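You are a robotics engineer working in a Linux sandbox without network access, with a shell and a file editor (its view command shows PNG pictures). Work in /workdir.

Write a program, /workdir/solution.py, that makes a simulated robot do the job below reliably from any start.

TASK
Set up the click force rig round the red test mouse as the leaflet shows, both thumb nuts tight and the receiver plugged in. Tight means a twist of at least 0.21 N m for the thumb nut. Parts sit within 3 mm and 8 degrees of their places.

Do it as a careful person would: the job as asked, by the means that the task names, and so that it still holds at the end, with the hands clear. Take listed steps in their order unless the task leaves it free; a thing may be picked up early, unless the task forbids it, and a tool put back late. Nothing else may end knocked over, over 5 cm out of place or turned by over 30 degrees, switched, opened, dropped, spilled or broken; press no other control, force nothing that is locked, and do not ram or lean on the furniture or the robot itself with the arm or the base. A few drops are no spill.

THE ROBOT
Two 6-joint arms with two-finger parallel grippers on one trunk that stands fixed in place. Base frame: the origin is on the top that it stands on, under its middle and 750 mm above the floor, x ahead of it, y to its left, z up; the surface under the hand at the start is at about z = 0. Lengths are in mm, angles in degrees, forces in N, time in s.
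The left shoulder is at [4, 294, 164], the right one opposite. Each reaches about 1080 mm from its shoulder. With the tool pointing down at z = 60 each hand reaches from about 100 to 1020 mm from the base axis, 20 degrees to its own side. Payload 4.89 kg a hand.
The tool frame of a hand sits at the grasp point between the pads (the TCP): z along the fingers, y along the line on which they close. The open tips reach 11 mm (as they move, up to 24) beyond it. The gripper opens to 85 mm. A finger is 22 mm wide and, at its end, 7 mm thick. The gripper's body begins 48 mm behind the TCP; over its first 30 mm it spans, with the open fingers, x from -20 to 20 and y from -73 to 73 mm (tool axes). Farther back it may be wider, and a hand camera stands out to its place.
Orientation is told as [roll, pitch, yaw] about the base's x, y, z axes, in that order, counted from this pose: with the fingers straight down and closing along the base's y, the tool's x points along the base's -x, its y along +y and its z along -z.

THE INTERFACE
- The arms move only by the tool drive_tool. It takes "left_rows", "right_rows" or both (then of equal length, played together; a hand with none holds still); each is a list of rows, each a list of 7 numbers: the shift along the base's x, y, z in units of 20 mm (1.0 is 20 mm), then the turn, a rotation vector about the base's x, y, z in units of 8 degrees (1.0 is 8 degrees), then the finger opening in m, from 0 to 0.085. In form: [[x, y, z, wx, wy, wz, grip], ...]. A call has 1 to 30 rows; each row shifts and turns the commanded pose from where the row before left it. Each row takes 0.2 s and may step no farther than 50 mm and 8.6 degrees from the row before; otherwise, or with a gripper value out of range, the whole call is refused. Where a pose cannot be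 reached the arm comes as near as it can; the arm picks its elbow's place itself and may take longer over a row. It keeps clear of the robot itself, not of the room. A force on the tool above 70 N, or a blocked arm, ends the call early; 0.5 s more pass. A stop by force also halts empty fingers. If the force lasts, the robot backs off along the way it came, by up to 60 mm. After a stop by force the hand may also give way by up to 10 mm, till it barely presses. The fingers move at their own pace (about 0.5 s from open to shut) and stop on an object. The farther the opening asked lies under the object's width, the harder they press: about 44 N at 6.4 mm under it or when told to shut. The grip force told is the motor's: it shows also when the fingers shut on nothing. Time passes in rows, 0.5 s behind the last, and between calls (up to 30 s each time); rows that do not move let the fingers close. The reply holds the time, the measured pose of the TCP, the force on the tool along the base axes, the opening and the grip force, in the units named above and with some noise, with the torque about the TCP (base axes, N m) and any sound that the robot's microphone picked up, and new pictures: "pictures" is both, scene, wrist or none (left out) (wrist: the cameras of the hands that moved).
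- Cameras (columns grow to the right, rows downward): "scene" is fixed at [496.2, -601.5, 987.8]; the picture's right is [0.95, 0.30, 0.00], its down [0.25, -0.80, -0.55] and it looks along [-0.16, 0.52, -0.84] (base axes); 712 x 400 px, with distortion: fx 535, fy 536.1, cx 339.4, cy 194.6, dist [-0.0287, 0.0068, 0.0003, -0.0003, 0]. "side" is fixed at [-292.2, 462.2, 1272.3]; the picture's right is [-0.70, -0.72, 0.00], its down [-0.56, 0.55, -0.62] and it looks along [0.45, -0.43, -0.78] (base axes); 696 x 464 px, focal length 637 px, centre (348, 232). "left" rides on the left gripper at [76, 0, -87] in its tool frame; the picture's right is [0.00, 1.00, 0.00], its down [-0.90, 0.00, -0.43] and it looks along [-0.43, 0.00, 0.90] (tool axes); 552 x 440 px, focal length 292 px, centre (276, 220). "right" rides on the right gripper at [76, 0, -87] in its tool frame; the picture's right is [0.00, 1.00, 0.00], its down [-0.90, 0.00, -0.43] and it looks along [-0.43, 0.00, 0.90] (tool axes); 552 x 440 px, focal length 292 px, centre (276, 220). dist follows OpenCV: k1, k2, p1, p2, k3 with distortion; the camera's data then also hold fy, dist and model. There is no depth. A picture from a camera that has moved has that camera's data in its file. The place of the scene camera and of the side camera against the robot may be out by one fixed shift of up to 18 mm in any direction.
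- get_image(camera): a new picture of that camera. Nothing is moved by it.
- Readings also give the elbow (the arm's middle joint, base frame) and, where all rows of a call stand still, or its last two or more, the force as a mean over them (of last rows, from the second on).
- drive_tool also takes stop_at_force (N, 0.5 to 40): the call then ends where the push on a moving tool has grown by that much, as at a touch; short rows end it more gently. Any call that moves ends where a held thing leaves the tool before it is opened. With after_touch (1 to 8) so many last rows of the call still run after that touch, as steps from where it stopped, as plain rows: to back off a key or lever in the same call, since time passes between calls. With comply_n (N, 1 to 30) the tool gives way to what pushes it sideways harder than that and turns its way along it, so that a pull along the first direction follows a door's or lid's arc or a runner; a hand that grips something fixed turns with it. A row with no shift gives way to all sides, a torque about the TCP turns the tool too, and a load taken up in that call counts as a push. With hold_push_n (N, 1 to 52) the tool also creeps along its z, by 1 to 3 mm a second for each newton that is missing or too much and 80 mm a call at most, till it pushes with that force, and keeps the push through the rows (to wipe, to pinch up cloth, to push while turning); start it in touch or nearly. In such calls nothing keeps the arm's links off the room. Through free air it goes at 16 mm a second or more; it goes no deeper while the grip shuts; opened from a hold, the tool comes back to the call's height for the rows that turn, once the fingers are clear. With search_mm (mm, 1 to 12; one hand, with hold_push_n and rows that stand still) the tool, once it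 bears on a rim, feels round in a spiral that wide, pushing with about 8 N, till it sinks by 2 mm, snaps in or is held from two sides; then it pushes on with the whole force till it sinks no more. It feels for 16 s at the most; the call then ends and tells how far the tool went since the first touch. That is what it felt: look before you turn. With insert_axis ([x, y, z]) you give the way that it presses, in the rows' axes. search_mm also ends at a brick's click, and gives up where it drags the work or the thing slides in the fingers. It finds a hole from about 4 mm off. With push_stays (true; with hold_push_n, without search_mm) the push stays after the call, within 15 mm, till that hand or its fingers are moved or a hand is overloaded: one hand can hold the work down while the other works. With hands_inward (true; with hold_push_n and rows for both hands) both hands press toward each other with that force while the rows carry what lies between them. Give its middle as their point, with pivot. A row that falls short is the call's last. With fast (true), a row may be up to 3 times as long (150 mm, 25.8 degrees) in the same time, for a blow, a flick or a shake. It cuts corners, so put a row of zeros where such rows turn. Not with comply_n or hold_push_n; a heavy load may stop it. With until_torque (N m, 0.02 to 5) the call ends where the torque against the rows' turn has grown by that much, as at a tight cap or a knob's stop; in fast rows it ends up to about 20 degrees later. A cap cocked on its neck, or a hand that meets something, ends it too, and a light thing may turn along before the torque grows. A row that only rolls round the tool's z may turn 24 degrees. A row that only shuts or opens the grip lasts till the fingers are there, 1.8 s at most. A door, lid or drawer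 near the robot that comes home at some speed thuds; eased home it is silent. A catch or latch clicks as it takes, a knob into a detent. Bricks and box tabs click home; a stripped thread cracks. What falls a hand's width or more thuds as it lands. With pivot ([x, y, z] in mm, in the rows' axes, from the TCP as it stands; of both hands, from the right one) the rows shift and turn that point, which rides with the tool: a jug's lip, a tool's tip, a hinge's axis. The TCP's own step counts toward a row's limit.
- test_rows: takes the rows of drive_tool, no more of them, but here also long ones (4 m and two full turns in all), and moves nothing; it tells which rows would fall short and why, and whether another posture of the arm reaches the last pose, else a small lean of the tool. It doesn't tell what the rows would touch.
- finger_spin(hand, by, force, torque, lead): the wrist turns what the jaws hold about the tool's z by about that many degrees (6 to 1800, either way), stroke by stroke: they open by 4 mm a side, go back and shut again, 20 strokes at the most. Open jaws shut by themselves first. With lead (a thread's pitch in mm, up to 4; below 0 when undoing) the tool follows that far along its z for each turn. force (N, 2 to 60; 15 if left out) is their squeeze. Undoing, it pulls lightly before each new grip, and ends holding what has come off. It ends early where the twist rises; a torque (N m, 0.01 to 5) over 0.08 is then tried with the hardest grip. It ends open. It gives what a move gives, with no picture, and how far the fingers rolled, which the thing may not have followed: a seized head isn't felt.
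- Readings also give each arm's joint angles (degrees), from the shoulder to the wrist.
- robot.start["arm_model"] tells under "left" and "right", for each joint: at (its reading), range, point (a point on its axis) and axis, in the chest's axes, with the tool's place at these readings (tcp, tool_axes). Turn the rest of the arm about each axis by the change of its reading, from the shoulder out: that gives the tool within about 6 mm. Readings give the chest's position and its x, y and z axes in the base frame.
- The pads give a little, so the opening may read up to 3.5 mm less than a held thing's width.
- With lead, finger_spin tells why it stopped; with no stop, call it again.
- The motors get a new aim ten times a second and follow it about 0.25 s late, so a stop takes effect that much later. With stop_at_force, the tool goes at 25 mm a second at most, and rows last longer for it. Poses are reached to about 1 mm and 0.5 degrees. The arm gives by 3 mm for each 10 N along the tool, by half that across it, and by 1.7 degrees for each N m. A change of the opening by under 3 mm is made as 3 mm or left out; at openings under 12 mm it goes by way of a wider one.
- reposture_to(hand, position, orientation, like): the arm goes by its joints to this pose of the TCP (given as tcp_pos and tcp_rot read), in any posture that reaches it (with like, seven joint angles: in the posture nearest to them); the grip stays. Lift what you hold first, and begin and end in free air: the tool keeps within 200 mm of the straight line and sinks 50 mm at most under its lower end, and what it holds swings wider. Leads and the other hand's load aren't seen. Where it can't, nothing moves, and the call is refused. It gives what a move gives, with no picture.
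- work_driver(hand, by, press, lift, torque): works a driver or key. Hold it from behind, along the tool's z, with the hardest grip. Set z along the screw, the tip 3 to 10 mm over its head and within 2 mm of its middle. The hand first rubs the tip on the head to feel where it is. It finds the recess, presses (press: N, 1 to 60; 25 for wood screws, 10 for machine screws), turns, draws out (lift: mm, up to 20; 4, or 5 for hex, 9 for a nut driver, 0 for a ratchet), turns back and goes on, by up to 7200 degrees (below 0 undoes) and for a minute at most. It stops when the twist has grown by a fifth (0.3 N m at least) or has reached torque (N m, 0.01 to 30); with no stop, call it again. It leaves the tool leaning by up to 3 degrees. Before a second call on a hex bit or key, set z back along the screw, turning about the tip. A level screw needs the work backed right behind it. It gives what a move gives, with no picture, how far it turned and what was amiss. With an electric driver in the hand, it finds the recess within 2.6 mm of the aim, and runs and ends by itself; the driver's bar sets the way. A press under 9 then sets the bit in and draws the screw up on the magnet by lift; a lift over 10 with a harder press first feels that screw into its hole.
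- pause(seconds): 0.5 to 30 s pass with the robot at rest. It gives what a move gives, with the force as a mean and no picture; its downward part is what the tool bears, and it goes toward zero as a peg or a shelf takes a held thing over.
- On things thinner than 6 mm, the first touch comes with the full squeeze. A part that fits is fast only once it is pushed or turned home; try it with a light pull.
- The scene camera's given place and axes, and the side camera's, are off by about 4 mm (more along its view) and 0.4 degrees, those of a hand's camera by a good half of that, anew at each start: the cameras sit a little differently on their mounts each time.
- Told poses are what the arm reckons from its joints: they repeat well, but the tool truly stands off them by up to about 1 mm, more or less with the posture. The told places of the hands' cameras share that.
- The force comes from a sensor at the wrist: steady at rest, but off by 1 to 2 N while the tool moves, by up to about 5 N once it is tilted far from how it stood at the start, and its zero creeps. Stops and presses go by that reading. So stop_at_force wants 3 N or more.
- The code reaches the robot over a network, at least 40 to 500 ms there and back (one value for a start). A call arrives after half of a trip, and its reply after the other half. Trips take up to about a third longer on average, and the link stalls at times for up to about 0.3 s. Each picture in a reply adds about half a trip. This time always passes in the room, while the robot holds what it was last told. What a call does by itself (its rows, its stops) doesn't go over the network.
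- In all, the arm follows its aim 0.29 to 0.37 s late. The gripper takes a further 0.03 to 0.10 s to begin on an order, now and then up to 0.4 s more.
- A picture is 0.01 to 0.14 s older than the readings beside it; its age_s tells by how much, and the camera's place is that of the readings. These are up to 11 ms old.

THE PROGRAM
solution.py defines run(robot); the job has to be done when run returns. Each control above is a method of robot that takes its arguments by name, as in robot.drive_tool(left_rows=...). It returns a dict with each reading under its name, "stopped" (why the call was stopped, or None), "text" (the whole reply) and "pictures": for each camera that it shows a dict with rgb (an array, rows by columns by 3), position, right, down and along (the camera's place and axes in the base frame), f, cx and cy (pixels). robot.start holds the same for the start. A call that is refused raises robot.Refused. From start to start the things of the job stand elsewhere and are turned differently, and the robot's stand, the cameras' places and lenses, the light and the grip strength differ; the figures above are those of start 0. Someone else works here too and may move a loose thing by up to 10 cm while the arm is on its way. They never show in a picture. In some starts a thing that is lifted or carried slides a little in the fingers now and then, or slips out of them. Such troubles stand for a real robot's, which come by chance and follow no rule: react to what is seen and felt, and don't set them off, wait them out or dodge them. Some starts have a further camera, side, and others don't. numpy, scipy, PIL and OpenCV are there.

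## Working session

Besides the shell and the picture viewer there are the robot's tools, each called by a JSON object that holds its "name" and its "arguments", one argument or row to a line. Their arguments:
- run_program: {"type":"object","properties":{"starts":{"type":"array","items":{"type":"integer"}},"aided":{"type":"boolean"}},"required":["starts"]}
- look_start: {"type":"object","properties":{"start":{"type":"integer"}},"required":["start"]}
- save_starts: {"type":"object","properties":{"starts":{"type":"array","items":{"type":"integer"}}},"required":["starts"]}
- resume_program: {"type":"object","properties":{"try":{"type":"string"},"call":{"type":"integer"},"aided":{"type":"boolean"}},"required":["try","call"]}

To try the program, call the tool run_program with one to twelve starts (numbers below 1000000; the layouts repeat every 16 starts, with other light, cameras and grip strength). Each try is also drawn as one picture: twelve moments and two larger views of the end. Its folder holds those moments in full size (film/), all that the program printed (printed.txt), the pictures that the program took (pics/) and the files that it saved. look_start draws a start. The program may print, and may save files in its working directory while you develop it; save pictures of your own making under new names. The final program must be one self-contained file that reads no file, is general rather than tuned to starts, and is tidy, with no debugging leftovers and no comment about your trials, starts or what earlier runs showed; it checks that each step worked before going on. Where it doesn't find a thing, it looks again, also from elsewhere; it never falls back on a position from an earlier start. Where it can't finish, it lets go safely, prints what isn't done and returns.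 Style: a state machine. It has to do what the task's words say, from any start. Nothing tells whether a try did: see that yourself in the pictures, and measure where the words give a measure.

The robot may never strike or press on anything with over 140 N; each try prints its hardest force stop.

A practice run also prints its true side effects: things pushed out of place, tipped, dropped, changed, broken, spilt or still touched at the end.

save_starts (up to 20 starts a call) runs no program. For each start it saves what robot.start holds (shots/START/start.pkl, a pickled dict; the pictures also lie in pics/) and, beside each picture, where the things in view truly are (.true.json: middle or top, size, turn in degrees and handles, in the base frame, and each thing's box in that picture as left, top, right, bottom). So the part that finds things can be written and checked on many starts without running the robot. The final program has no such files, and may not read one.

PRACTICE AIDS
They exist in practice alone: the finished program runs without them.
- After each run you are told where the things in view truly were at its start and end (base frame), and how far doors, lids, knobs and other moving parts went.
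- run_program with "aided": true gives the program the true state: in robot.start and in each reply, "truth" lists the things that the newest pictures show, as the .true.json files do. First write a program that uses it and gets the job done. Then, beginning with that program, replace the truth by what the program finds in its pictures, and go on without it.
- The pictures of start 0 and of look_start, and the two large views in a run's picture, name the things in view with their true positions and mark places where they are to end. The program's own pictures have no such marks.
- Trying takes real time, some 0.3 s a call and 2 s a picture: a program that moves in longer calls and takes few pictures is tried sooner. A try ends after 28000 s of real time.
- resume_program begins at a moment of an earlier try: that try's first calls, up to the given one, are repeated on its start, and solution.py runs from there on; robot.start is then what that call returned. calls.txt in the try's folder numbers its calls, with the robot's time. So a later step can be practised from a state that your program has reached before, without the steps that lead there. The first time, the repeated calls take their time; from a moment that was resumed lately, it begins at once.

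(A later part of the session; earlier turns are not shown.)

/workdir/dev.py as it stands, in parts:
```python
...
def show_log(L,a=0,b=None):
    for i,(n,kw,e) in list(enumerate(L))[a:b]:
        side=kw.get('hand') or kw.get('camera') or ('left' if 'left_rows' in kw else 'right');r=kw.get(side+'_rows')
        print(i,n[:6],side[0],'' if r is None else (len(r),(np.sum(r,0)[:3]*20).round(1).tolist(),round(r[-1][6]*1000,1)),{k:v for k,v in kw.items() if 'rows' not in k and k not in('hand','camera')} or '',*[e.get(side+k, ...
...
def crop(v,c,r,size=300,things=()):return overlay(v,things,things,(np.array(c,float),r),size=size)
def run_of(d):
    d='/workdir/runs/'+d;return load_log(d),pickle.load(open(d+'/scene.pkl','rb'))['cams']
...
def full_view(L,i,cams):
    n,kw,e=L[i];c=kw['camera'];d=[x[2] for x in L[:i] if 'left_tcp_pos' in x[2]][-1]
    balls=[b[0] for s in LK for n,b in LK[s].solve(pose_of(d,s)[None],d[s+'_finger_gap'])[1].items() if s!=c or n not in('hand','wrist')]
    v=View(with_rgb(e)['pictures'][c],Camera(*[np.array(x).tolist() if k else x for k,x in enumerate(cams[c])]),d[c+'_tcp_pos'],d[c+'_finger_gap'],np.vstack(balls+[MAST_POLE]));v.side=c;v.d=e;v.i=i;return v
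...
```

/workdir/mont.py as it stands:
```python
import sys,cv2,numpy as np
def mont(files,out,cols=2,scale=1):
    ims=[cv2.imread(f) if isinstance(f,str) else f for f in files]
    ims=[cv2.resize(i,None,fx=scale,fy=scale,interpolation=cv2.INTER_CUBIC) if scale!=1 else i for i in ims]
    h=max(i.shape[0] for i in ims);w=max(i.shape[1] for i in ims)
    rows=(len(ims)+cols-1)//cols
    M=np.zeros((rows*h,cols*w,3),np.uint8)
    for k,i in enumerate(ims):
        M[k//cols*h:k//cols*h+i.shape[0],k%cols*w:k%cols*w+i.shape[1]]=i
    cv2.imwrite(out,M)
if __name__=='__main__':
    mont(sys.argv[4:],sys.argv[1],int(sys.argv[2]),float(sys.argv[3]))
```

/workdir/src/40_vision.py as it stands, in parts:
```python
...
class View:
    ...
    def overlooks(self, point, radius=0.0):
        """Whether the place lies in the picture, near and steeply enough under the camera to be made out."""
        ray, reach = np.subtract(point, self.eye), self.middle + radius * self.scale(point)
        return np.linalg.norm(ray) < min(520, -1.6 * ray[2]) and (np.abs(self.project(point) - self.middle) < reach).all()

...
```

{"name": "run_program", "arguments": {
  "starts": [32,33,34,35,36,37,39,40,42,43,44,46],
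  "aided": true
}}

```text
start 32: the program ran to its end; ended at 1052 s after 433 calls; force stops 0; side effects: none; picture: runs/026_start32/film.png
truly, at the start (base frame, mm): locating pin middle [358.0, 187.0, 14.0], turned -51.0 degrees; locating pin middle [360.0, 269.0, 14.0], turned 97.0 degrees; locating pin middle [357.0, 119.0, 14.0], turned -136.0 degrees; locating pin middle [231.0, -180.0, 14.0], turned -77.0 degrees; red test mouse middle [416.0, 35.0, 16.0], turned -90.0 degrees; guide bridge middle [409.0, -414.0, 6.0], turned -148.0 degrees; spacer middle [108.0, 45.0, 20.0], turned 165.0 degrees; guide bush middle [342.0, 316.0, 10.0], turned -45.0 degrees; plunger middle [135.0, -60.0, 8.0], turned 147.0 degrees; ring weight middle [169.0, -155.0, 9.0], turned 152.0 degrees; spacer middle [202.0, 45.0, 20.0], turned 65.0 degrees; guide bush middle [233.0, -100.0, 10.0], turned -131.0 degrees; plunger middle [360.0, -282.0, 8.0], turned 119.0 degrees; ring weight middle [283.0, -317.0, 9.0], turned -82.0 degrees; red receiver middle [260.0, -238.0, 26.0], turned -89.0 degrees; thumb nut middle [244.0, -46.0, 8.0], turned 11.0 degrees
truly, at the end (base frame, mm): locating pin middle [402.0, -158.0, 21.0], turned -105.0 degrees; locating pin middle [312.0, -102.0, 19.0], turned 97.0 degrees; locating pin middle [402.0, -103.0, 19.0], turned -151.0 degrees; locating pin middle [312.0, -158.0, 19.0], turned -77.0 degrees; red test mouse middle [382.0, -134.0, 40.0], turned -71.0 degrees; guide bridge middle [409.0, -414.0, 6.0], turned -148.0 degrees; spacer middle [108.0, 45.0, 20.0], turned 165.0 degrees; guide bush middle [342.0, 316.0, 10.0], turned -45.0 degrees; plunger middle [135.0, -60.0, 8.0], turned 147.0 degrees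; ring weight middle [169.0, -155.0, 9.0], turned 152.0 degrees; spacer middle [202.0, 45.0, 20.0], turned 65.0 degrees; guide bush middle [233.0, -100.0, 10.0], turned -131.0 degrees; plunger middle [360.0, -282.0, 8.0], turned 119.0 degrees; ring weight middle [283.0, -317.0, 9.0], turned -82.0 degrees; red receiver middle [322.0, -208.0, 38.0], turned -90.0 degrees; thumb nut middle [244.0, -46.0, 8.0], turned 11.0 degrees
Not done: mouse, spacer 1, spacer 2, bridge, thumb nut 1, thumb nut 2, bush 1, bush 2, plunger 1, plunger 2, weight 1, weight 2
433 calls real 1108 cpu 173

start 33: the program ran to its end; ended at 1783 s after 830 calls; force stops 0; side effects: none; picture: runs/026_start33/film.png
truly, at the start (base frame, mm): locating pin middle [542.0, 189.0, 14.0], turned 64.0 degrees; locating pin middle [487.0, 369.0, 14.0], turned 83.0 degrees; locating pin middle [348.0, 163.0, 14.0], turned -44.0 degrees; locating pin middle [481.0, 8.0, 14.0], turned -85.0 degrees; red test mouse middle [401.0, 69.0, 16.0], turned -68.0 degrees; guide bridge middle [167.0, -419.0, 6.0], turned -70.0 degrees; spacer middle [599.0, 223.0, 20.0], turned 47.0 degrees; guide bush middle [323.0, 331.0, 10.0], turned 91.0 degrees; plunger middle [191.0, 231.0, 8.0], turned -74.0 degrees; ring weight middle [285.0, -414.0, 9.0], turned -106.0 degrees; spacer middle [289.0, 285.0, 20.0], turned -98.0 degrees; guide bush middle [227.0, -22.0, 10.0], turned 123.0 degrees; plunger middle [157.0, -41.0, 8.0], turned -177.0 degrees; ring weight middle [185.0, -221.0, 9.0], turned -4.0 degrees; red receiver middle [292.0, -229.0, 26.0], turned -72.0 degrees; thumb nut middle [386.0, -314.0, 8.0], turned 83.0 degrees
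truly, at the end (base frame, mm): locating pin middle [401.0, -53.0, 19.0], turned -71.0 degrees; locating pin middle [312.0, -52.0, 19.0], turned 83.0 degrees; locating pin middle [313.0, -107.0, 19.0], turned 45.0 degrees; locating pin middle [402.0, -106.0, 19.0], turned -101.0 degrees; red test mouse middle [358.0, -80.0, 30.0], turned -90.0 degrees; guide bridge middle [385.0, -80.0, 60.0], turned -90.0 degrees; spacer middle [385.0, -158.0, 34.0], turned 46.0 degrees; guide bush middle [385.0, -95.0, 65.0], turned 43.0 degrees; plunger middle [386.0, -64.0, 74.0], turned 54.0 degrees; ring weight middle [385.0, -97.0, 93.0], turned -136.0 degrees; spacer middle [385.0, -2.0, 34.0], turned -99.0 degrees; guide bush middle [385.0, -64.0, 65.0], turned 112.0 degrees; plunger middle [385.0, -96.0, 75.0], turned 119.0 degrees; ring weight middle [385.0, -63.0, 93.0], turned -2.0 degrees; red receiver middle [322.0, -158.0, 38.0], turned -90.0 degrees; thumb nut middle [385.0, -2.0, 73.0], turned 45.0 degrees
The rig is set up.
830 calls real 1715 cpu 135

start 34: the program ran to its end; ended at 1329 s after 514 calls; force stops 0; side effects: none; picture: runs/026_start34/film.png
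truly, at the start (base frame, mm): locating pin middle [49.0, 215.0, 14.0], turned -43.0 degrees; locating pin middle [398.0, 358.0, 14.0], turned -57.0 degrees; locating pin middle [98.0, 129.0, 14.0], turned -65.0 degrees; locating pin middle [323.0, 255.0, 14.0], turned 157.0 degrees; red test mouse middle [412.0, 187.0, 16.0], turned 2.0 degrees; guide bridge middle [506.0, -399.0, 6.0], turned 67.0 degrees; spacer middle [427.0, -1.0, 20.0], turned -135.0 degrees; guide bush middle [218.0, 107.0, 10.0], turned 19.0 degrees; plunger middle [157.0, 62.0, 8.0], turned -164.0 degrees; ring weight middle [320.0, -201.0, 9.0], turned 108.0 degrees; spacer middle [307.0, 93.0, 20.0], turned -117.0 degrees; guide bush middle [235.0, 361.0, 10.0], turned -173.0 degrees; plunger middle [523.0, 277.0, 8.0], turned -66.0 degrees; ring weight middle [145.0, -9.0, 9.0], turned 11.0 degrees; red receiver middle [193.0, -165.0, 26.0], turned -74.0 degrees; thumb nut middle [184.0, -339.0, 8.0], turned -76.0 degrees
truly, at the end (base frame, mm): locating pin middle [263.0, -2.0, 19.0], turned -43.0 degrees; locating pin middle [351.0, -4.0, 19.0], turned -73.0 degrees; locating pin middle [351.0, -57.0, 19.0], turned -65.0 degrees; locating pin middle [463.0, 52.0, 6.0], turned 5.0 degrees; red test mouse middle [412.0, 187.0, 16.0], turned 2.0 degrees; guide bridge middle [506.0, -399.0, 6.0], turned 67.0 degrees; spacer middle [427.0, -1.0, 20.0], turned -135.0 degrees; guide bush middle [218.0, 107.0, 10.0], turned 19.0 degrees; plunger middle [157.0, 62.0, 8.0], turned -164.0 degrees; ring weight middle [320.0, -201.0, 9.0], turned 108.0 degrees; spacer middle [307.0, 93.0, 20.0], turned -117.0 degrees; guide bush middle [235.0, 361.0, 10.0], turned -173.0 degrees; plunger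 middle [523.0, 277.0, 8.0], turned -66.0 degrees; ring weight middle [145.0, -9.0, 9.0], turned 11.0 degrees; red receiver middle [193.0, -165.0, 26.0], turned -74.0 degrees; thumb nut middle [184.0, -339.0, 8.0], turned -76.0 degrees
Not done: locating pin 4, receiver, mouse, spacer 1, spacer 2, bridge, thumb nut 1, thumb nut 2, bush 1, bush 2, plunger 1, plunger 2, weight 1, weight 2
514 calls real 1287 cpu 185

start 35: the program ran to its end; ended at 2315 s after 927 calls; force stops 0; side effects: none; picture: runs/026_start35/film.png
truly, at the start (base frame, mm): locating pin middle [441.0, 105.0, 14.0], turned -110.0 degrees; locating pin middle [423.0, 312.0, 14.0], turned 7.0 degrees; locating pin middle [141.0, 76.0, 14.0], turned -21.0 degrees; locating pin middle [131.0, 213.0, 14.0], turned 89.0 degrees; red test mouse middle [363.0, 68.0, 16.0], turned 82.0 degrees; guide bridge middle [424.0, -276.0, 6.0], turned -79.0 degrees; spacer middle [145.0, 167.0, 20.0], turned -1.0 degrees; guide bush middle [158.0, 249.0, 10.0], turned 37.0 degrees; plunger middle [70.0, 151.0, 8.0], turned 32.0 degrees; ring weight middle [254.0, -424.0, 9.0], turned 77.0 degrees; spacer middle [378.0, 158.0, 20.0], turned -152.0 degrees; guide bush middle [268.0, 337.0, 10.0], turned 81.0 degrees; plunger middle [167.0, -146.0, 8.0], turned -53.0 degrees; ring weight middle [362.0, -314.0, 9.0], turned -75.0 degrees; red receiver middle [278.0, -293.0, 26.0], turned -73.0 degrees; thumb nut middle [507.0, -312.0, 8.0], turned 109.0 degrees
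truly, at the end (base frame, mm): locating pin middle [352.0, -107.0, 19.0], turned -155.0 degrees; locating pin middle [352.0, -53.0, 19.0], turned -8.0 degrees; locating pin middle [262.0, -52.0, 19.0], turned -21.0 degrees; locating pin middle [263.0, -108.0, 19.0], turned 89.0 degrees; red test mouse middle [308.0, -80.0, 30.0], turned -90.0 degrees; guide bridge middle [335.0, -80.0, 60.0], turned -90.0 degrees; spacer middle [336.0, -2.0, 34.0], turned -23.0 degrees; guide bush middle [334.0, -66.0, 65.0], turned 37.0 degrees; plunger middle [70.0, 151.0, 8.0], turned 32.0 degrees; ring weight middle [254.0, -424.0, 9.0], turned 77.0 degrees; spacer middle [335.0, -158.0, 34.0], turned 36.0 degrees; guide bush middle [301.0, -142.0, 24.0], turned -116.0 degrees; plunger middle [167.0, -146.0, 8.0], turned -53.0 degrees; ring weight middle [362.0, -314.0, 9.0], turned -75.0 degrees; red receiver middle [272.0, -158.0, 38.0], turned -90.0 degrees; thumb nut middle [335.0, -2.0, 73.0], turned -106.0 degrees
Not done: bush 2, plunger 1, plunger 2, weight 1, weight 2
927 calls real 1982 cpu 213

start 36: the program ran to its end; ended at 581 s after 252 calls; force stops 0; side effects: none; picture: runs/026_start36/film.png
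truly, at the start (base frame, mm): locating pin middle [152.0, -21.0, 14.0], turned 67.0 degrees; locating pin middle [480.0, 52.0, 14.0], turned -12.0 degrees; locating pin middle [381.0, 160.0, 14.0], turned 86.0 degrees; locating pin middle [472.0, -115.0, 14.0], turned -132.0 degrees; red test mouse middle [564.0, 242.0, 16.0], turned 88.0 degrees; guide bridge middle [472.0, -268.0, 6.0], turned 91.0 degrees; spacer middle [147.0, 275.0, 20.0], turned 139.0 degrees; guide bush middle [169.0, 66.0, 10.0], turned -162.0 degrees; plunger middle [437.0, 122.0, 8.0], turned -80.0 degrees; ring weight middle [575.0, -382.0, 9.0], turned -80.0 degrees; spacer middle [402.0, 200.0, 20.0], turned 118.0 degrees; guide bush middle [207.0, -85.0, 10.0], turned 180.0 degrees; plunger middle [337.0, 326.0, 8.0], turned 100.0 degrees; ring weight middle [357.0, -402.0, 9.0], turned 141.0 degrees; red receiver middle [340.0, -246.0, 26.0], turned -65.0 degrees; thumb nut middle [202.0, -139.0, 8.0], turned 77.0 degrees
truly, at the end (base frame, mm): locating pin middle [313.0, -52.0, 19.0], turned 68.0 degrees; locating pin middle [401.0, -53.0, 19.0], turned -26.0 degrees; locating pin middle [313.0, -108.0, 19.0], turned -173.0 degrees; locating pin middle [401.0, -106.0, 19.0], turned -177.0 degrees; red test mouse middle [564.0, 242.0, 16.0], turned 88.0 degrees; guide bridge middle [472.0, -268.0, 6.0], turned 91.0 degrees; spacer middle [147.0, 275.0, 20.0], turned 139.0 degrees; guide bush middle [169.0, 66.0, 10.0], turned -162.0 degrees; plunger middle [437.0, 122.0, 8.0], turned -80.0 degrees; ring weight middle [575.0, -382.0, 9.0], turned -80.0 degrees; spacer middle [402.0, 200.0, 20.0], turned 118.0 degrees; guide bush middle [207.0, -85.0, 10.0], turned 180.0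 degrees; plunger middle [337.0, 326.0, 8.0], turned 100.0 degrees; ring weight middle [357.0, -402.0, 9.0], turned 141.0 degrees; red receiver middle [328.0, -206.0, 16.0], turned -58.0 degrees; thumb nut middle [202.0, -139.0, 8.0], turned 77.0 degrees
Not done: receiver, mouse, spacer 1, spacer 2, bridge, thumb nut 1, thumb nut 2, bush 1, bush 2, plunger 1, plunger 2, weight 1, weight 2
252 calls real 659 cpu 93

start 37: the program ran to its end; ended at 1915 s after 973 calls; force stops 0; side effects: none; picture: runs/026_start37/film.png
truly, at the start (base frame, mm): locating pin middle [459.0, 211.0, 14.0], turned -10.0 degrees; locating pin middle [353.0, 72.0, 14.0], turned 105.0 degrees; locating pin middle [253.0, -25.0, 14.0], turned -175.0 degrees; locating pin middle [191.0, -2.0, 14.0], turned 80.0 degrees; red test mouse middle [425.0, 117.0, 16.0], turned -155.0 degrees; guide bridge middle [442.0, -374.0, 6.0], turned -146.0 degrees; spacer middle [399.0, 273.0, 20.0], turned 37.0 degrees; guide bush middle [400.0, 209.0, 10.0], turned -55.0 degrees; plunger middle [365.0, 346.0, 8.0], turned 49.0 degrees; ring weight middle [209.0, -367.0, 9.0], turned 138.0 degrees; spacer middle [112.0, 44.0, 20.0], turned 170.0 degrees; guide bush middle [205.0, 136.0, 10.0], turned -2.0 degrees; plunger middle [248.0, -137.0, 8.0], turned 55.0 degrees; ring weight middle [288.0, -311.0, 9.0], turned -147.0 degrees; red receiver middle [206.0, -219.0, 26.0], turned -95.0 degrees; thumb nut middle [427.0, -261.0, 8.0], turned 117.0 degrees
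truly, at the end (base frame, mm): locating pin middle [402.0, -53.0, 19.0], turned -24.0 degrees; locating pin middle [402.0, -106.0, 19.0], turned 61.0 degrees; locating pin middle [312.0, -52.0, 19.0], turned -170.0 degrees; locating pin middle [312.0, -108.0, 19.0], turned 10.0 degrees; red test mouse middle [357.0, -79.0, 30.0], turned -90.0 degrees; guide bridge middle [384.0, -80.0, 60.0], turned -90.0 degrees; spacer middle [385.0, -158.0, 34.0], turned 44.0 degrees; guide bush middle [385.0, -95.0, 65.0], turned 13.0 degrees; plunger middle [385.0, -96.0, 74.0], turned 12.0 degrees; ring weight middle [385.0, -64.0, 93.0], turned 167.0 degrees; spacer middle [385.0, -2.0, 34.0], turned 160.0 degrees; guide bush middle [385.0, -65.0, 65.0], turned 2.0 degrees; plunger middle [385.0, -64.0, 74.0], turned 114.0 degrees; ring weight middle [386.0, -96.0, 93.0], turned -180.0 degrees; red receiver middle [322.0, -158.0, 37.0], turned -90.0 degrees; thumb nut middle [385.0, -2.0, 73.0], turned 93.0 degrees
The rig is set up.
973 calls real 1839 cpu 164

start 39: the program ran to its end; ended at 2212 s after 1053 calls; force stops 0; side effects: none; picture: runs/026_start39/film.png
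truly, at the start (base frame, mm): locating pin middle [191.0, 141.0, 14.0], turned -21.0 degrees; locating pin middle [218.0, 60.0, 14.0], turned 124.0 degrees; locating pin middle [479.0, -84.0, 14.0], turned -115.0 degrees; locating pin middle [101.0, 147.0, 14.0], turned -4.0 degrees; red test mouse middle [227.0, 344.0, 16.0], turned -120.0 degrees; guide bridge middle [566.0, -427.0, 6.0], turned 90.0 degrees; spacer middle [405.0, 107.0, 20.0], turned -14.0 degrees; guide bush middle [310.0, 44.0, 10.0], turned 53.0 degrees; plunger middle [392.0, 54.0, 8.0], turned -77.0 degrees; ring weight middle [254.0, -278.0, 9.0], turned -72.0 degrees; spacer middle [479.0, 106.0, 20.0], turned 84.0 degrees; guide bush middle [225.0, 10.0, 10.0], turned -126.0 degrees; plunger middle [120.0, 10.0, 8.0], turned 77.0 degrees; ring weight middle [422.0, -272.0, 9.0], turned -136.0 degrees; red receiver middle [244.0, -126.0, 26.0], turned -120.0 degrees; thumb nut middle [106.0, -275.0, 8.0], turned 65.0 degrees
truly, at the end (base frame, mm): locating pin middle [401.0, -106.0, 19.0], turned -52.0 degrees; locating pin middle [312.0, -52.0, 19.0], turned -167.0 degrees; locating pin middle [402.0, -54.0, 19.0], turned -128.0 degrees; locating pin middle [312.0, -108.0, 19.0], turned -70.0 degrees; red test mouse middle [357.0, -80.0, 30.0], turned -90.0 degrees; guide bridge middle [385.0, -80.0, 60.0], turned 90.0 degrees; spacer middle [385.0, -1.0, 34.0], turned -20.0 degrees; guide bush middle [385.0, -65.0, 65.0], turned -157.0 degrees; plunger middle [385.0, -64.0, 74.0], turned 60.0 degrees; ring weight middle [385.0, -64.0, 93.0], turned -74.0 degrees; spacer middle [385.0, -158.0, 34.0], turned 37.0 degrees; guide bush middle [385.0, -96.0, 65.0], turned -158.0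 degrees; plunger middle [385.0, -96.0, 74.0], turned 156.0 degrees; ring weight middle [385.0, -96.0, 93.0], turned -46.0 degrees; red receiver middle [322.0, -158.0, 38.0], turned -90.0 degrees; thumb nut middle [385.0, -2.0, 73.0], turned 43.0 degrees
The rig is set up.
1053 calls real 2069 cpu 198

start 40: the program ran to its end; ended at 3264 s after 1374 calls; force stops 0; side effects: none; picture: runs/026_start40/film.png
truly, at the start (base frame, mm): locating pin middle [173.0, 186.0, 14.0], turned 22.0 degrees; locating pin middle [371.0, 408.0, 14.0], turned 55.0 degrees; locating pin middle [388.0, 262.0, 14.0], turned 6.0 degrees; locating pin middle [216.0, 384.0, 14.0], turned -83.0 degrees; red test mouse middle [506.0, 401.0, 16.0], turned 98.0 degrees; guide bridge middle [518.0, -213.0, 6.0], turned 143.0 degrees; spacer middle [438.0, 518.0, 20.0], turned 114.0 degrees; guide bush middle [202.0, 485.0, 10.0], turned -57.0 degrees; plunger middle [463.0, 249.0, 8.0], turned -66.0 degrees; ring weight middle [269.0, 69.0, 9.0], turned -71.0 degrees; spacer middle [232.0, 152.0, 20.0], turned -14.0 degrees; guide bush middle [225.0, 224.0, 10.0], turned -125.0 degrees; plunger middle [452.0, 124.0, 8.0], turned 2.0 degrees; ring weight middle [347.0, -69.0, 9.0], turned -16.0 degrees; red receiver middle [251.0, -93.0, 26.0], turned -91.0 degrees; thumb nut middle [128.0, -253.0, 8.0], turned -82.0 degrees
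truly, at the end (base frame, mm): locating pin middle [401.0, 94.0, 19.0], turned 7.0 degrees; locating pin middle [312.0, 148.0, 19.0], turned 55.0 degrees; locating pin middle [312.0, 92.0, 19.0], turned -172.0 degrees; red test mouse middle [357.0, 121.0, 30.0], turned -90.0 degrees; guide bridge middle [385.0, 120.0, 60.0], turned 90.0 degrees; spacer middle [385.0, 198.0, 34.0], turned 113.0 degrees; guide bush middle [385.0, 105.0, 65.0], turned 56.0 degrees; plunger middle [386.0, 135.0, 74.0], turned 112.0 degrees; ring weight middle [386.0, 136.0, 93.0], turned 129.0 degrees; spacer middle [386.0, 42.0, 34.0], turned -22.0 degrees; guide bush middle [385.0, 135.0, 65.0], turned 22.0 degrees; plunger middle [386.0, 104.0, 74.0], turned -110.0 degrees; ring weight middle [386.0, 104.0, 93.0], turned -53.0 degrees; red receiver middle [322.0, 42.0, 38.0], turned -90.0 degrees; thumb nut middle [385.0, 198.0, 73.0], turned -111.0 degrees; thumb nut middle [385.0, 42.0, 73.0], turned -125.0 degrees
The rig is set up.
1374 calls real 2975 cpu 423

start 42: the program ran to its end; ended at 558 s after 266 calls; force stops 0; side effects: none; picture: runs/026_start42/film.png
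truly, at the start (base frame, mm): locating pin middle [278.0, 329.0, 14.0], turned 101.0 degrees; locating pin middle [404.0, 111.0, 14.0], turned -102.0 degrees; locating pin middle [335.0, 352.0, 14.0], turned 99.0 degrees; locating pin middle [342.0, 106.0, 14.0], turned -165.0 degrees; red test mouse middle [160.0, -101.0, 16.0], turned 54.0 degrees; guide bridge middle [442.0, -371.0, 6.0], turned -77.0 degrees; spacer middle [444.0, 271.0, 20.0], turned -163.0 degrees; guide bush middle [171.0, 306.0, 10.0], turned 96.0 degrees; plunger middle [110.0, 138.0, 8.0], turned 3.0 degrees; ring weight middle [349.0, -323.0, 9.0], turned -161.0 degrees; spacer middle [206.0, 127.0, 20.0], turned 110.0 degrees; guide bush middle [229.0, -48.0, 10.0], turned -110.0 degrees; plunger middle [181.0, 20.0, 8.0], turned 25.0 degrees; ring weight middle [359.0, -433.0, 9.0], turned -112.0 degrees; red receiver middle [340.0, -250.0, 26.0], turned -68.0 degrees; thumb nut middle [595.0, -291.0, 8.0], turned -13.0 degrees
truly, at the end (base frame, mm): locating pin middle [401.0, -56.0, 19.0], turned 101.0 degrees; locating pin middle [312.0, -2.0, 19.0], turned -101.0 degrees; locating pin middle [401.0, -3.0, 19.0], turned 83.0 degrees; locating pin middle [312.0, -58.0, 19.0], turned -166.0 degrees; red test mouse middle [160.0, -101.0, 16.0], turned 54.0 degrees; guide bridge middle [442.0, -371.0, 6.0], turned -77.0 degrees; spacer middle [444.0, 271.0, 20.0], turned -163.0 degrees; guide bush middle [171.0, 306.0, 10.0], turned 96.0 degrees; plunger middle [110.0, 138.0, 8.0], turned 3.0 degrees; ring weight middle [349.0, -323.0, 9.0], turned -161.0 degrees; spacer middle [206.0, 127.0, 20.0], turned 110.0 degrees; guide bush middle [229.0, -48.0, 10.0], turned -110.0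 degrees; plunger middle [181.0, 20.0, 8.0], turned 25.0 degrees; ring weight middle [359.0, -433.0, 9.0], turned -112.0 degrees; red receiver middle [323.0, -52.0, 22.0], turned 88.0 degrees; thumb nut middle [595.0, -291.0, 8.0], turned -13.0 degrees
Not done: receiver, mouse, spacer 1, spacer 2, bridge, thumb nut 1, thumb nut 2, bush 1, bush 2, plunger 1, plunger 2, weight 1, weight 2
266 calls real 699 cpu 109

start 43: the program ran to its end; ended at 2109 s after 923 calls; force stops 0; side effects: none; picture: runs/026_start43/film.png
truly, at the start (base frame, mm): locating pin middle [446.0, 403.0, 14.0], turned 94.0 degrees; locating pin middle [403.0, 300.0, 14.0], turned 141.0 degrees; locating pin middle [207.0, -196.0, 14.0], turned 140.0 degrees; locating pin middle [321.0, 198.0, 14.0], turned -47.0 degrees; red test mouse middle [129.0, 12.0, 16.0], turned -129.0 degrees; guide bridge middle [352.0, -187.0, 6.0], turned 174.0 degrees; spacer middle [321.0, 324.0, 20.0], turned 2.0 degrees; guide bush middle [217.0, 411.0, 10.0], turned 107.0 degrees; plunger middle [135.0, -125.0, 8.0], turned 73.0 degrees; ring weight middle [97.0, -69.0, 9.0], turned 174.0 degrees; spacer middle [264.0, 94.0, 20.0], turned -42.0 degrees; guide bush middle [101.0, 171.0, 10.0], turned 118.0 degrees; plunger middle [204.0, -95.0, 8.0], turned 143.0 degrees; ring weight middle [389.0, -319.0, 9.0], turned 67.0 degrees; red receiver middle [289.0, -258.0, 26.0], turned -74.0 degrees; thumb nut middle [355.0, -475.0, 8.0], turned -37.0 degrees
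truly, at the end (base frame, mm): locating pin middle [263.0, -2.0, 19.0], turned 40.0 degrees; locating pin middle [352.0, -4.0, 19.0], turned 125.0 degrees; locating pin middle [262.0, -58.0, 19.0], turned 79.0 degrees; locating pin middle [352.0, -57.0, 19.0], turned -77.0 degrees; red test mouse middle [308.0, -30.0, 30.0], turned -90.0 degrees; guide bridge middle [334.0, -30.0, 60.0], turned -90.0 degrees; spacer middle [336.0, -108.0, 34.0], turned 9.0 degrees; guide bush middle [335.0, -50.0, 71.0], turned 16.0 degrees; plunger middle [135.0, -125.0, 8.0], turned 73.0 degrees; ring weight middle [97.0, -69.0, 9.0], turned 174.0 degrees; spacer middle [335.0, 48.0, 34.0], turned -43.0 degrees; guide bush middle [335.0, -16.0, 65.0], turned -128.0 degrees; plunger middle [204.0, -95.0, 8.0], turned 143.0 degrees; ring weight middle [389.0, -319.0, 9.0], turned 67.0 degrees; red receiver middle [272.0, -108.0, 37.0], turned -90.0 degrees; thumb nut middle [335.0, -108.0, 73.0], turned -62.0 degrees
Not done: bush 2, plunger 1, plunger 2, weight 1, weight 2
923 calls real 1948 cpu 223

start 44: the program ran to its end; ended at 1435 s after 497 calls; force stops 0; side effects: none; picture: runs/026_start44/film.png
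truly, at the start (base frame, mm): locating pin middle [576.0, 298.0, 14.0], turned 124.0 degrees; locating pin middle [211.0, 174.0, 14.0], turned -99.0 degrees; locating pin middle [215.0, 56.0, 14.0], turned -77.0 degrees; locating pin middle [140.0, 258.0, 14.0], turned -60.0 degrees; red test mouse middle [416.0, 211.0, 16.0], turned -67.0 degrees; guide bridge middle [257.0, -280.0, 6.0], turned 132.0 degrees; spacer middle [517.0, 350.0, 20.0], turned 100.0 degrees; guide bush middle [468.0, 333.0, 10.0], turned -128.0 degrees; plunger middle [449.0, 156.0, 8.0], turned -133.0 degrees; ring weight middle [467.0, 19.0, 9.0], turned -96.0 degrees; spacer middle [393.0, 367.0, 20.0], turned -113.0 degrees; guide bush middle [209.0, 214.0, 10.0], turned 73.0 degrees; plunger middle [188.0, 377.0, 8.0], turned 70.0 degrees; ring weight middle [447.0, -140.0, 9.0], turned 113.0 degrees; red receiver middle [378.0, -118.0, 26.0], turned -91.0 degrees; thumb nut middle [380.0, -348.0, 8.0], turned -136.0 degrees
truly, at the end (base frame, mm): locating pin middle [402.0, 47.0, 19.0], turned -92.0 degrees; locating pin middle [313.0, 48.0, 19.0], turned -61.0 degrees; red test mouse middle [416.0, 211.0, 16.0], turned -67.0 degrees; guide bridge middle [257.0, -280.0, 6.0], turned 132.0 degrees; plunger middle [449.0, 156.0, 8.0], turned -133.0 degrees; ring weight middle [467.0, 19.0, 9.0], turned -96.0 degrees; guide bush middle [209.0, 214.0, 10.0], turned 73.0 degrees; plunger middle [188.0, 377.0, 8.0], turned 70.0 degrees; ring weight middle [447.0, -140.0, 9.0], turned 113.0 degrees; red receiver middle [378.0, -118.0, 26.0], turned -91.0 degrees; thumb nut middle [380.0, -348.0, 8.0], turned -136.0 degrees; thumb nut middle [251.0, -31.0, 8.0], turned 83.0 degrees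; white button shell middle [411.0, -585.0, 15.0], turned -85.0 degrees; scroll wheel middle [280.0, -615.0, 26.0], turned -90.0 degrees; circuit board middle [281.0, -560.0, 28.0], turned -90.0 degrees; small receiver middle [300.0, -665.0, 13.0], turned -90.0 degrees
Not done: locating pin 4, receiver, mouse, spacer 1, spacer 2, bridge, thumb nut 1, thumb nut 2, bush 1, bush 2, plunger 1, plunger 2, weight 1, weight 2
497 calls real 1336 cpu 246

start 46: the program ran to its end; ended at 1331 s after 506 calls; force stops 0; side effects: none; picture: runs/026_start46/film.png
truly, at the start (base frame, mm): locating pin middle [384.0, 205.0, 14.0], turned 143.0 degrees; locating pin middle [148.0, 77.0, 14.0], turned -111.0 degrees; locating pin middle [440.0, 218.0, 14.0], turned -167.0 degrees; red test mouse middle [143.0, -27.0, 16.0], turned -88.0 degrees; guide bridge middle [346.0, -470.0, 6.0], turned -90.0 degrees; spacer middle [403.0, -114.0, 20.0], turned -171.0 degrees; guide bush middle [218.0, 299.0, 10.0], turned 63.0 degrees; plunger middle [490.0, 175.0, 8.0], turned -102.0 degrees; ring weight middle [377.0, -337.0, 9.0], turned 90.0 degrees; spacer middle [231.0, 234.0, 20.0], turned -148.0 degrees; guide bush middle [379.0, -9.0, 10.0], turned -34.0 degrees; plunger middle [109.0, -119.0, 8.0], turned 110.0 degrees; ring weight middle [407.0, -267.0, 9.0], turned 65.0 degrees; red receiver middle [254.0, -298.0, 26.0], turned -93.0 degrees; thumb nut middle [472.0, -449.0, 8.0], turned -174.0 degrees; thumb nut middle [257.0, -374.0, 8.0], turned 134.0 degrees
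truly, at the end (base frame, mm): locating pin middle [352.0, -156.0, 19.0], turned 98.0 degrees; locating pin middle [185.0, 8.0, 6.0], turned -147.0 degrees; locating pin middle [351.0, -103.0, 19.0], turned 178.0 degrees; red test mouse middle [143.0, -27.0, 16.0], turned -88.0 degrees; guide bridge middle [346.0, -470.0, 6.0], turned -90.0 degrees; spacer middle [403.0, -114.0, 20.0], turned -171.0 degrees; guide bush middle [218.0, 299.0, 10.0], turned 63.0 degrees; plunger middle [490.0, 175.0, 8.0], turned -102.0 degrees; ring weight middle [377.0, -337.0, 9.0], turned 90.0 degrees; spacer middle [231.0, 234.0, 20.0], turned -148.0 degrees; guide bush middle [379.0, -9.0, 10.0], turned -34.0 degrees; plunger middle [109.0, -119.0, 8.0], turned 110.0 degrees; ring weight middle [407.0, -267.0, 9.0], turned 65.0 degrees; red receiver middle [254.0, -298.0, 26.0], turned -93.0 degrees; thumb nut middle [472.0, -449.0, 8.0], turned -174.0 degrees; thumb nut middle [257.0, -374.0, 8.0], turned 134.0 degrees
Not done: locating pin 4, receiver, mouse, spacer 1, spacer 2, bridge, thumb nut 1, thumb nut 2, bush 1, bush 2, plunger 1, plunger 2, weight 1, weight 2
506 calls real 1322 cpu 216
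```

```bash
cd /workdir; for d in runs/026_*; do echo "== ${d#runs/}"; grep -E "DROP|RES|rocked| offset" $d/notes.txt | tr -s ' ' | sed -E 's/DROP (\w+) (\w+) \[[^]]*\].*/\1-\2/; s/(ok|BAD) .*/\1/' | tr '\n' '|' ; echo; done
```

```text
== 026_start32
183 enter-mouse|
== 026_start33
126 carry-pin|201 carry-receiver|275 carry-mouse|400 carry-bridge|425 rocked [-0.94 -0.53 0.4 ] [11.08 -0.18 -1.84] 31.9|500 offset [-0.33 0.18 0. ]|523 offset [-0.47 0.31 0. ]|546 carry-plunger|752 lift-weight|789 RES 1 0.7 [ 0.1 1.6 -0.6] [ 0.4 2.4 -0.3] ok|823 RES 2 0.7 [-0.3 -1.4 1.3] [-0.3 -2.2 0.6] ok|
== 026_start34
75 carry-pin|
== 026_start35
206 carry-mouse|247 enter-spacer|298 carry-spacer|352 lift-bridge|376 rocked [-0.96 0.05 0.59] [ 9.96 -0.05 -3.03] 32.0|396 carry-nut|519 offset [-0.53 -0.13 0. ]|550 offset [-0.51 -0.05 0. ]|552 enter-bush|
== 026_start36
180 carry-receiver|
== 026_start37
96 carry-pin|170 carry-receiver|285 lift-spacer|328 enter-spacer|389 carry-bridge|439 rocked [-1.43 -1.03 1.15] [10.51 -0.32 -2.52] 32.0|456 lift-nut|493 carry-nut|591 offset [-0.67 -0.04 0. ]|616 offset [-0.66 -0.16 0. ]|641 carry-plunger|748 carry-plunger|854 lift-weight|895 RES 1 0.7 [0.7 1.3 0.4] [ 0.1 1.7 -0.5] ok|911 enter-weight|962 RES 2 0.7 [-0.2 -1.5 0.6] [ 0.8 -1.8 -0.3] ok|
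== 026_start39
78 lift-pin|116 carry-pin|244 carry-mouse|358 carry-spacer|443 rocked [-0.74 -0.26 1.23] [ 9.48 0.15 -1.8 ] 32.0|463 carry-nut|527 carry-nut|583 offset [-0.26 -0.26 0. ]|585 enter-bush|636 offset [-0.25 -0.04 0. ]|702 carry-bush|787 offset [-0.32 -0.47 0. ]|837 enter-plunger|1015 RES 1 0.7 [0.4 1.3 1.1] [0.5 1.6 0.2] ok|1047 RES 2 0.7 [ 0.7 -1.2 1. ] [-0.1 -1.8 0.2] ok|
== 026_start40
181 carry-mouse|245 carry-spacer|335 rocked [-0.97 -0.19 1.08] [12.48 -0.43 -2.68] 31.8|357 enter-nut|454 carry-nut|621 lift-bush|690 offset [-0.37 -0.58 0. ]|715 offset [-0.12 -0.33 0. ]|821 enter-plunger|954 enter-weight|1004 RES 1 0.7 [0.2 0.5 1.3] [1.1 1.3 0.5] ok|1122 enter-weight|1169 RES 2 0.7 [ 0.5 -1.7 0.5] [ 1.2 -2.4 -0.3] BAD|1337 RES 1 0.7 [0.6 0.5 2.1] [1.4 1.3 0.1] ok|1368 RES 2 0.85 [ 0.9 -1.4 0.4] [ 0.9 -1.8 0.1] ok|
== 026_start42
155 enter-receiver|
== 026_start43
76 carry-pin|210 carry-mouse|277 carry-spacer|368 rocked [-0.32 -0.49 1.29] [ 8.38 -0.27 -2.65] 32.1|444 carry-bush|510 offset [-0.6 -0.46 0. ]|556 carry-bush|
== 026_start44
53 carry-pin|
== 026_start46
127 lift-pin|
```

```bash
cd /workdir && export OMP_NUM_THREADS=1; for d in runs/026_*; do grep -A5 rocked $d/notes.txt | grep "on bridge"; done; f(){ echo "== $1"; awk -v a=$2 '$1>=a' runs/026_start$1/notes.txt | grep -vE " rig |choose|recover|approach$| grasp$|propped [0-9]+$" | tr -s ' ' | cut -c1-130 | head -${3:-14}; }; f 32 183 22; f 34 75 10; f 46 127 8; f 44 53 10; f 36 180 22; f 42 155 20; f 35 552 8; f 43 556 14
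```

```text
433  on bridge [-0.55 -0.16 -0.81] 1.2 0.7
384  on bridge [-0.8  -0.17 -0.54] 0.48 0.7
447  on bridge [-1.   -0.24 -0.62] 0.47 0.75
451  on bridge [-0.22 -0.23 -0.69] 1.3 0.74
343  on bridge [-0.58 -0.67 -0.9 ] 0.7 0.68
376  on bridge [-0.94 -0.55 -0.27] 2.21 0.7
== 32
183 DROP enter mouse [ 357. -131. 73.] 381,-131,40/-82/22
183 TROUBLE test drop
186 verify
190 on mouse [ 1.94 -1.69 0.68] 0.19 0.06
195 on mouse [-1.95 -1.01 -0.79] 0.5 0.05
200 on mouse [ 2.18 -1.03 14.72] 4.25 0.06
200 search
204 propped 1 [ 381.04 -134.41 40.5 ] 19.96 0.72
204 search
208 propped 1 [ 380.68 -133.37 39.64] 13.95 0.52
217 propped 2 [ 381.04 -134.22 40.32] 19.57 0.58
226 propped 11 [ 381.13 -134.08 40.34] 19.62 0.76
228 propped 2 [ 381.11 -134.02 39.68] 19.38 0.0
230 propped 2 [ 381.21 -134.05 39.84] 19.21 0.0
232 propped 3 [ 381.07 -133.97 39.63] 18.96 0.0
234 propped 3 [ 381.03 -134.13 39.51] 19.06 0.0
307 verify
312 on mouse [ 3.51 -4.16 14.09] 1.1 0.08
317 on mouse [ 3.78 -2.29 14.17] 0.86 0.02
322 on mouse [ 0.43 -3.42 10.11] 0.47 0.07
322 search
335 propped 2 [ 381.44 -134.19 40.02] 19.64 0.0
== 34
75 DROP carry pin [360. -28. 94.] 49,215,14/-43/0 351,-4,19/-73/0 98,129,14/-65/0 463,52,6/5/90
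75 TROUBLE test drop
78 verify
82 on pin [0.03 0.85 7.94] 2.07 0.23
87 on pin [-2.45 3.3 -0.23] 2.33 0.21
92 on pin [-0.29 -0.07 -0.32] 2.12 0.19
92 plan left [ 96.63 128.76 14.25] [ 96.63 128.76 36. ] [ 0. 0. 36.] True 1.61 26.0
94 seen [0.82 0.09 0. ] 0.88 0.0
99 shut 12.0 12 [-0.85 0.35 -0.1 ] [-0.45 0.35 -0.08] 23.6
100 grip [-0.61 0. 0.02] 0.77 43
== 46
127 DROP lift pin [173. 24. 94.] 352,-156,19/98/0 185,8,6/-147/90 351,-103,19/178/0
127 TROUBLE test drop
130 search
134 propped 5 [185.71 7.8 6.43] 91.17 0.82
142 propped 30 [185.86 7.94 6.97] 97.06 0.73
151 propped 39 [185.78 7.86 5.88] 88.14 0.77
154 propped 4 [185.65 8. 6.72] 96.98 0.77
156 propped 13 [185.72 7.8 6.45] 91.08 0.79
== 44
53 DROP carry pin [466. 165. 106.] 459,172,6/-33/90 211,174,14/-99/0 215,56,14/-77/0 140,258,14/-60/0
53 TROUBLE test drop
56 plan left [211.04 175.19 14.25] [211.04 175.19 36. ] [ 0. 0. 36.] True 2.01 26.0
58 seen [-0.09 -0.99 0. ] 0.87 0.0
61 shut 12.0 12 [0.15 0.2 0.8 ] [ 0.35 -0.07 0.74] 19.8
62 grip [-0.33 -0. 0.52] 0.57 40
63 TROUBLE the part does not come up
67 plan left [210.99 174.38 14.25] [210.99 174.38 36. ] [ 0. 0. 36.] True 1.53 26.0
69 seen [-0.05 -0.15 0. ] 0.86 0.0
72 shut 12.0 12 [ 0.06 -0.03 -0.1 ] [0.57 0.05 0.43] 16.2
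== 36
180 DROP carry receiver [ 321. -158. 96.] 328,-206,16/-58/45
180 TROUBLE test drop
183 verify
187 on receiver [0.44 0.24 0.09] 0.07 0.0
192 on receiver [-1.16 1.01 0.21] 0.19 0.0
197 on receiver [ 0.6 -0.21 0.06] 1.6 0.0
197 plan right [ 324.59 -204.28 25.5 ] [ 325.06 -204.02 51.46] [-10.47 0. 41.15] True 6.48 24.5
199 TROUBLE the part is no longer where it was seen
202 search
206 plan right [ 329.41 -210.27 25.5 ] [ 329.41 -210.27 55.5 ] [ 0. 0. 46.5] True 3.82 29.5
208 TROUBLE the part is no longer where it was seen
211 search
215 plan right [ 330.98 -208.41 25.5 ] [ 330.98 -208.41 49.5 ] [ 0. 0. 40.5] True 4.0 29.5
217 TROUBLE the part is no longer where it was seen
220 search
224 plan right [ 329.21 -215.49 25.5 ] [ 329.21 -215.49 49. ] [ 0. 0. 40.] True 1.8 29.5
226 TROUBLE the part is no longer where it was seen
229 search
233 plan right [ 329.93 -211.42 25.5 ] [ 329.93 -211.42 55.5 ] [ 0. 0. 46.5] True 3.29 29.5
235 TROUBLE the part is no longer where it was seen
238 search
242 plan right [ 330.94 -208.59 25.5 ] [ 330.94 -208.59 49.5 ] [ 0. 0. 40.5] True 4.0 29.5
== 42
155 DROP enter receiver [ 321. -108. 87.] 323,-52,22/88/90
155 TROUBLE test drop
158 verify
162 on receiver [ 0.58 -0.29 0.13] 0.77 0.0
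167 on receiver [-1.56 0.3 0.04] 0.33 0.0
172 on receiver [ 0.52 -0.68 0.16] 2.23 0.0
172 search
176 plan right [323.25 -45.72 25.5 ] [323.7 -45.72 57.42] [12.97 0. 46.65] True 6.39 29.5
178 seen [-3.57 1.09 0. ] 0.45 0.0
178 plan right [319.68 -44.63 25.5 ] [328.52 -44.6 57.24] [-21.19 0. 44.23] True 8.01 29.5
180 seen [2.72 0.12 0. ] 0.65 0.0
184 shut 5.8 15.5 [-0.25 0.31 0.76] [-0.7 -2.98 -1.22] 0.0
184 TROUBLE the fingers did not close on the part
188 plan right [322.42 -44.64 25.5 ] [331.27 -44.52 57.24] [-21.19 0. 44.23] True 6.38 29.5
190 seen [-0.03 0.06 0. ] 0.78 0.0
193 shut 7.0 15.5 [-0.04 0.05 0.66] [-0.78 -3.05 -1.47] 0.1
193 TROUBLE the fingers did not close on the part
197 plan right [322.41 -44.49 25.5 ] [322.87 -44.48 57.42] [12.97 0. 46.65] True 6.98 29.5
199 seen [-2.99 -0.12 0. ] 0.43 0.0
199 plan left [319.42 -44.6 25.5 ] [328.26 -44.63 57.24] [-21.19 0. 44.23] True 8.82 29.5
== 35
552 DROP enter bush [334. -94. 115.] 334,-66,65/37/0 301,-142,24/-116/180
552 TROUBLE test drop
555 verify
559 on bush [ 0.28 -2.02 0.35] 3.68 0.02
564 on bush [-2.55 -1.2 0.12] 5.11 0.0
569 on bush [-2. 0.07 -0.39] 3.7 0.03
569 search
573 propped 3 [ 300.28 -141.59 24.05] 179.45 0.81
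== 43
556 DROP carry bush [335. -45. 122.] 332,-48,71/23/43 335,-16,65/-128/0
556 TROUBLE test drop
559 verify
563 on bush [-6.25 -6.55 3.84] 5.35 0.45
568 on bush [-2.51 -2.21 10.83] 6.83 0.15
573 on bush [ 2.59 -1.59 0.32] 0.57 0.21
573 adjust
579 shut 18.0 19 [-0.1 -0.45 0.53] [ 1.18 -2.93 0.58] 30.1
580 grip [-1.51 0. 0.22] 0.51 49
581 lower
582 down False [-3.99 -4.38 4.95] [-0.5 -1.2 0.8]
583 press [-4.89 -7.38 3.15] [-1.21 -3.04 5.52] the right tool went since the first touch: [-0.7, -3.0, -1.6] stopped in row 4 (ri
583 release
585 verify
```

```bash
cd /workdir && export OMP_NUM_THREADS=1; f(){ echo "== $1"; awk -v a=$2 '$1>=a' runs/026_start$1/notes.txt | grep -vE " rig |choose|recover|approach$| grasp$|propped [0-9]+$" | tr -s ' ' | cut -c1-130 | head -${3:-14}; }; grep -c "does not come up" runs/026*/notes.txt | tr '\n' ' '; grep -E "search|propped [0-9]+ " runs/026_start34/notes.txt | head -5;  grep -E "search|propped [0-9]+ " runs/026_start44/notes.txt | head -5; f 43 585 12; python - <<'E'
from dev import *
L,C=run_of('026_start44');show_log(L,61,66)
ims=[]
for d,i,c,r in ((32,202,(381,-134,40),75),(34,82,(463,52,6),70),(46,132,(185,8,6),70),(44,56,(459,172,6),70),(36,204,(328,-206,16),50),(42,174,(323,-52,22),50),(35,571,(301,-142,24),60),(43,561,(332,-48,71),45)):
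    L,C=run_of('026_start%d'%d)
    while L[i][0]!='get_image' or not full_view(L,i,C).overlooks(c):i+=1
    ims.append(crop(full_view(L,i,C),c,r,320))
cv2.imwrite('o.png',np.vstack([np.hstack(ims[:4]),np.hstack(ims[4:])]))
E
```

```text
runs/026_start32/notes.txt:0 runs/026_start33/notes.txt:0 runs/026_start34/notes.txt:0 runs/026_start35/notes.txt:0 runs/026_start36/notes.txt:1 runs/026_start37/notes.txt:0 runs/026_start39/notes.txt:1 runs/026_start40/notes.txt:0 runs/026_start42/notes.txt:0 runs/026_start43/notes.txt:0 runs/026_start44/notes.txt:1 runs/026_start46/notes.txt:0 142 search
152  propped 3 [462.55  52.17   5.01] 90.0 0.88
169  propped 31 [462.55  52.29   4.71] 89.71 0.81
176  propped 2 [462.59  52.27   5.86] 93.4 0.85
182  propped 17 [461.97  49.72  12.08] 132.64 0.62
142 search
174  propped 3 [458.34 171.     6.37] 68.23 0.57
186  propped 2 [458.74 171.26   5.71] 96.76 0.76
188  propped 8 [446.22 162.57  13.89] 62.93 0.33
265 search
== 43
585 verify
589 on bush [-4.21 -5.67 1.12] 2.33 0.45
594 on bush [-3.72 -0.99 -0.47] 2.17 0.18
599 on bush [-2.54 -5.94 -0.09] 4.09 0.28
599 adjust
605 shut 17.7 19 [ 0.74 -0.48 1.28] [-0.71 -0.1 0.18] 30.4
606 grip [-0.41 0. 1.17] 0.55 48
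607 lower
608 down False [-3.17 -5. 1.63] [-1.2 -0.9 0.6]
608 release
610 verify
614 on bush [-3.84 -5.82 1.58] 0.69 0.46
61 drive_ l (2, [0.0, 0.0, 0.0], 3.0)  [211.1, 174.4, 36.8] [0.2, 0.0, -120.0] [0.4, -0.3, 1.0] 12.0 19.8  
62 get_im l         
63 drive_ l (10, [0.0, -0.0, 58.0], 3.0) {'stop_at_force': 25} [210.8, 174.5, 66.8] [0.2, 0.0, -120.0] [0.6, -0.2, 0.1] 2.0 0.1 stopped in row 6 (left hand): the held thing left the tool; the commanded pose is now the measured one stopped in row 6 (left hand): the held thing left the tool; the commanded pose is now the measured one
64 pause r  {'seconds': 1.5} [387.4, -603.7, 340.4] [-0.2, -0.1, -49.8] [0.7, 0.0, -0.4] 85.2 0.1  
65 drive_ l (2, [0.0, 0.0, 0.0], 19.0)  [210.7, 174.5, 66.9] [0.2, 0.0, -120.0] [0.7, 0.0, -0.3] 18.8 0.1  
```

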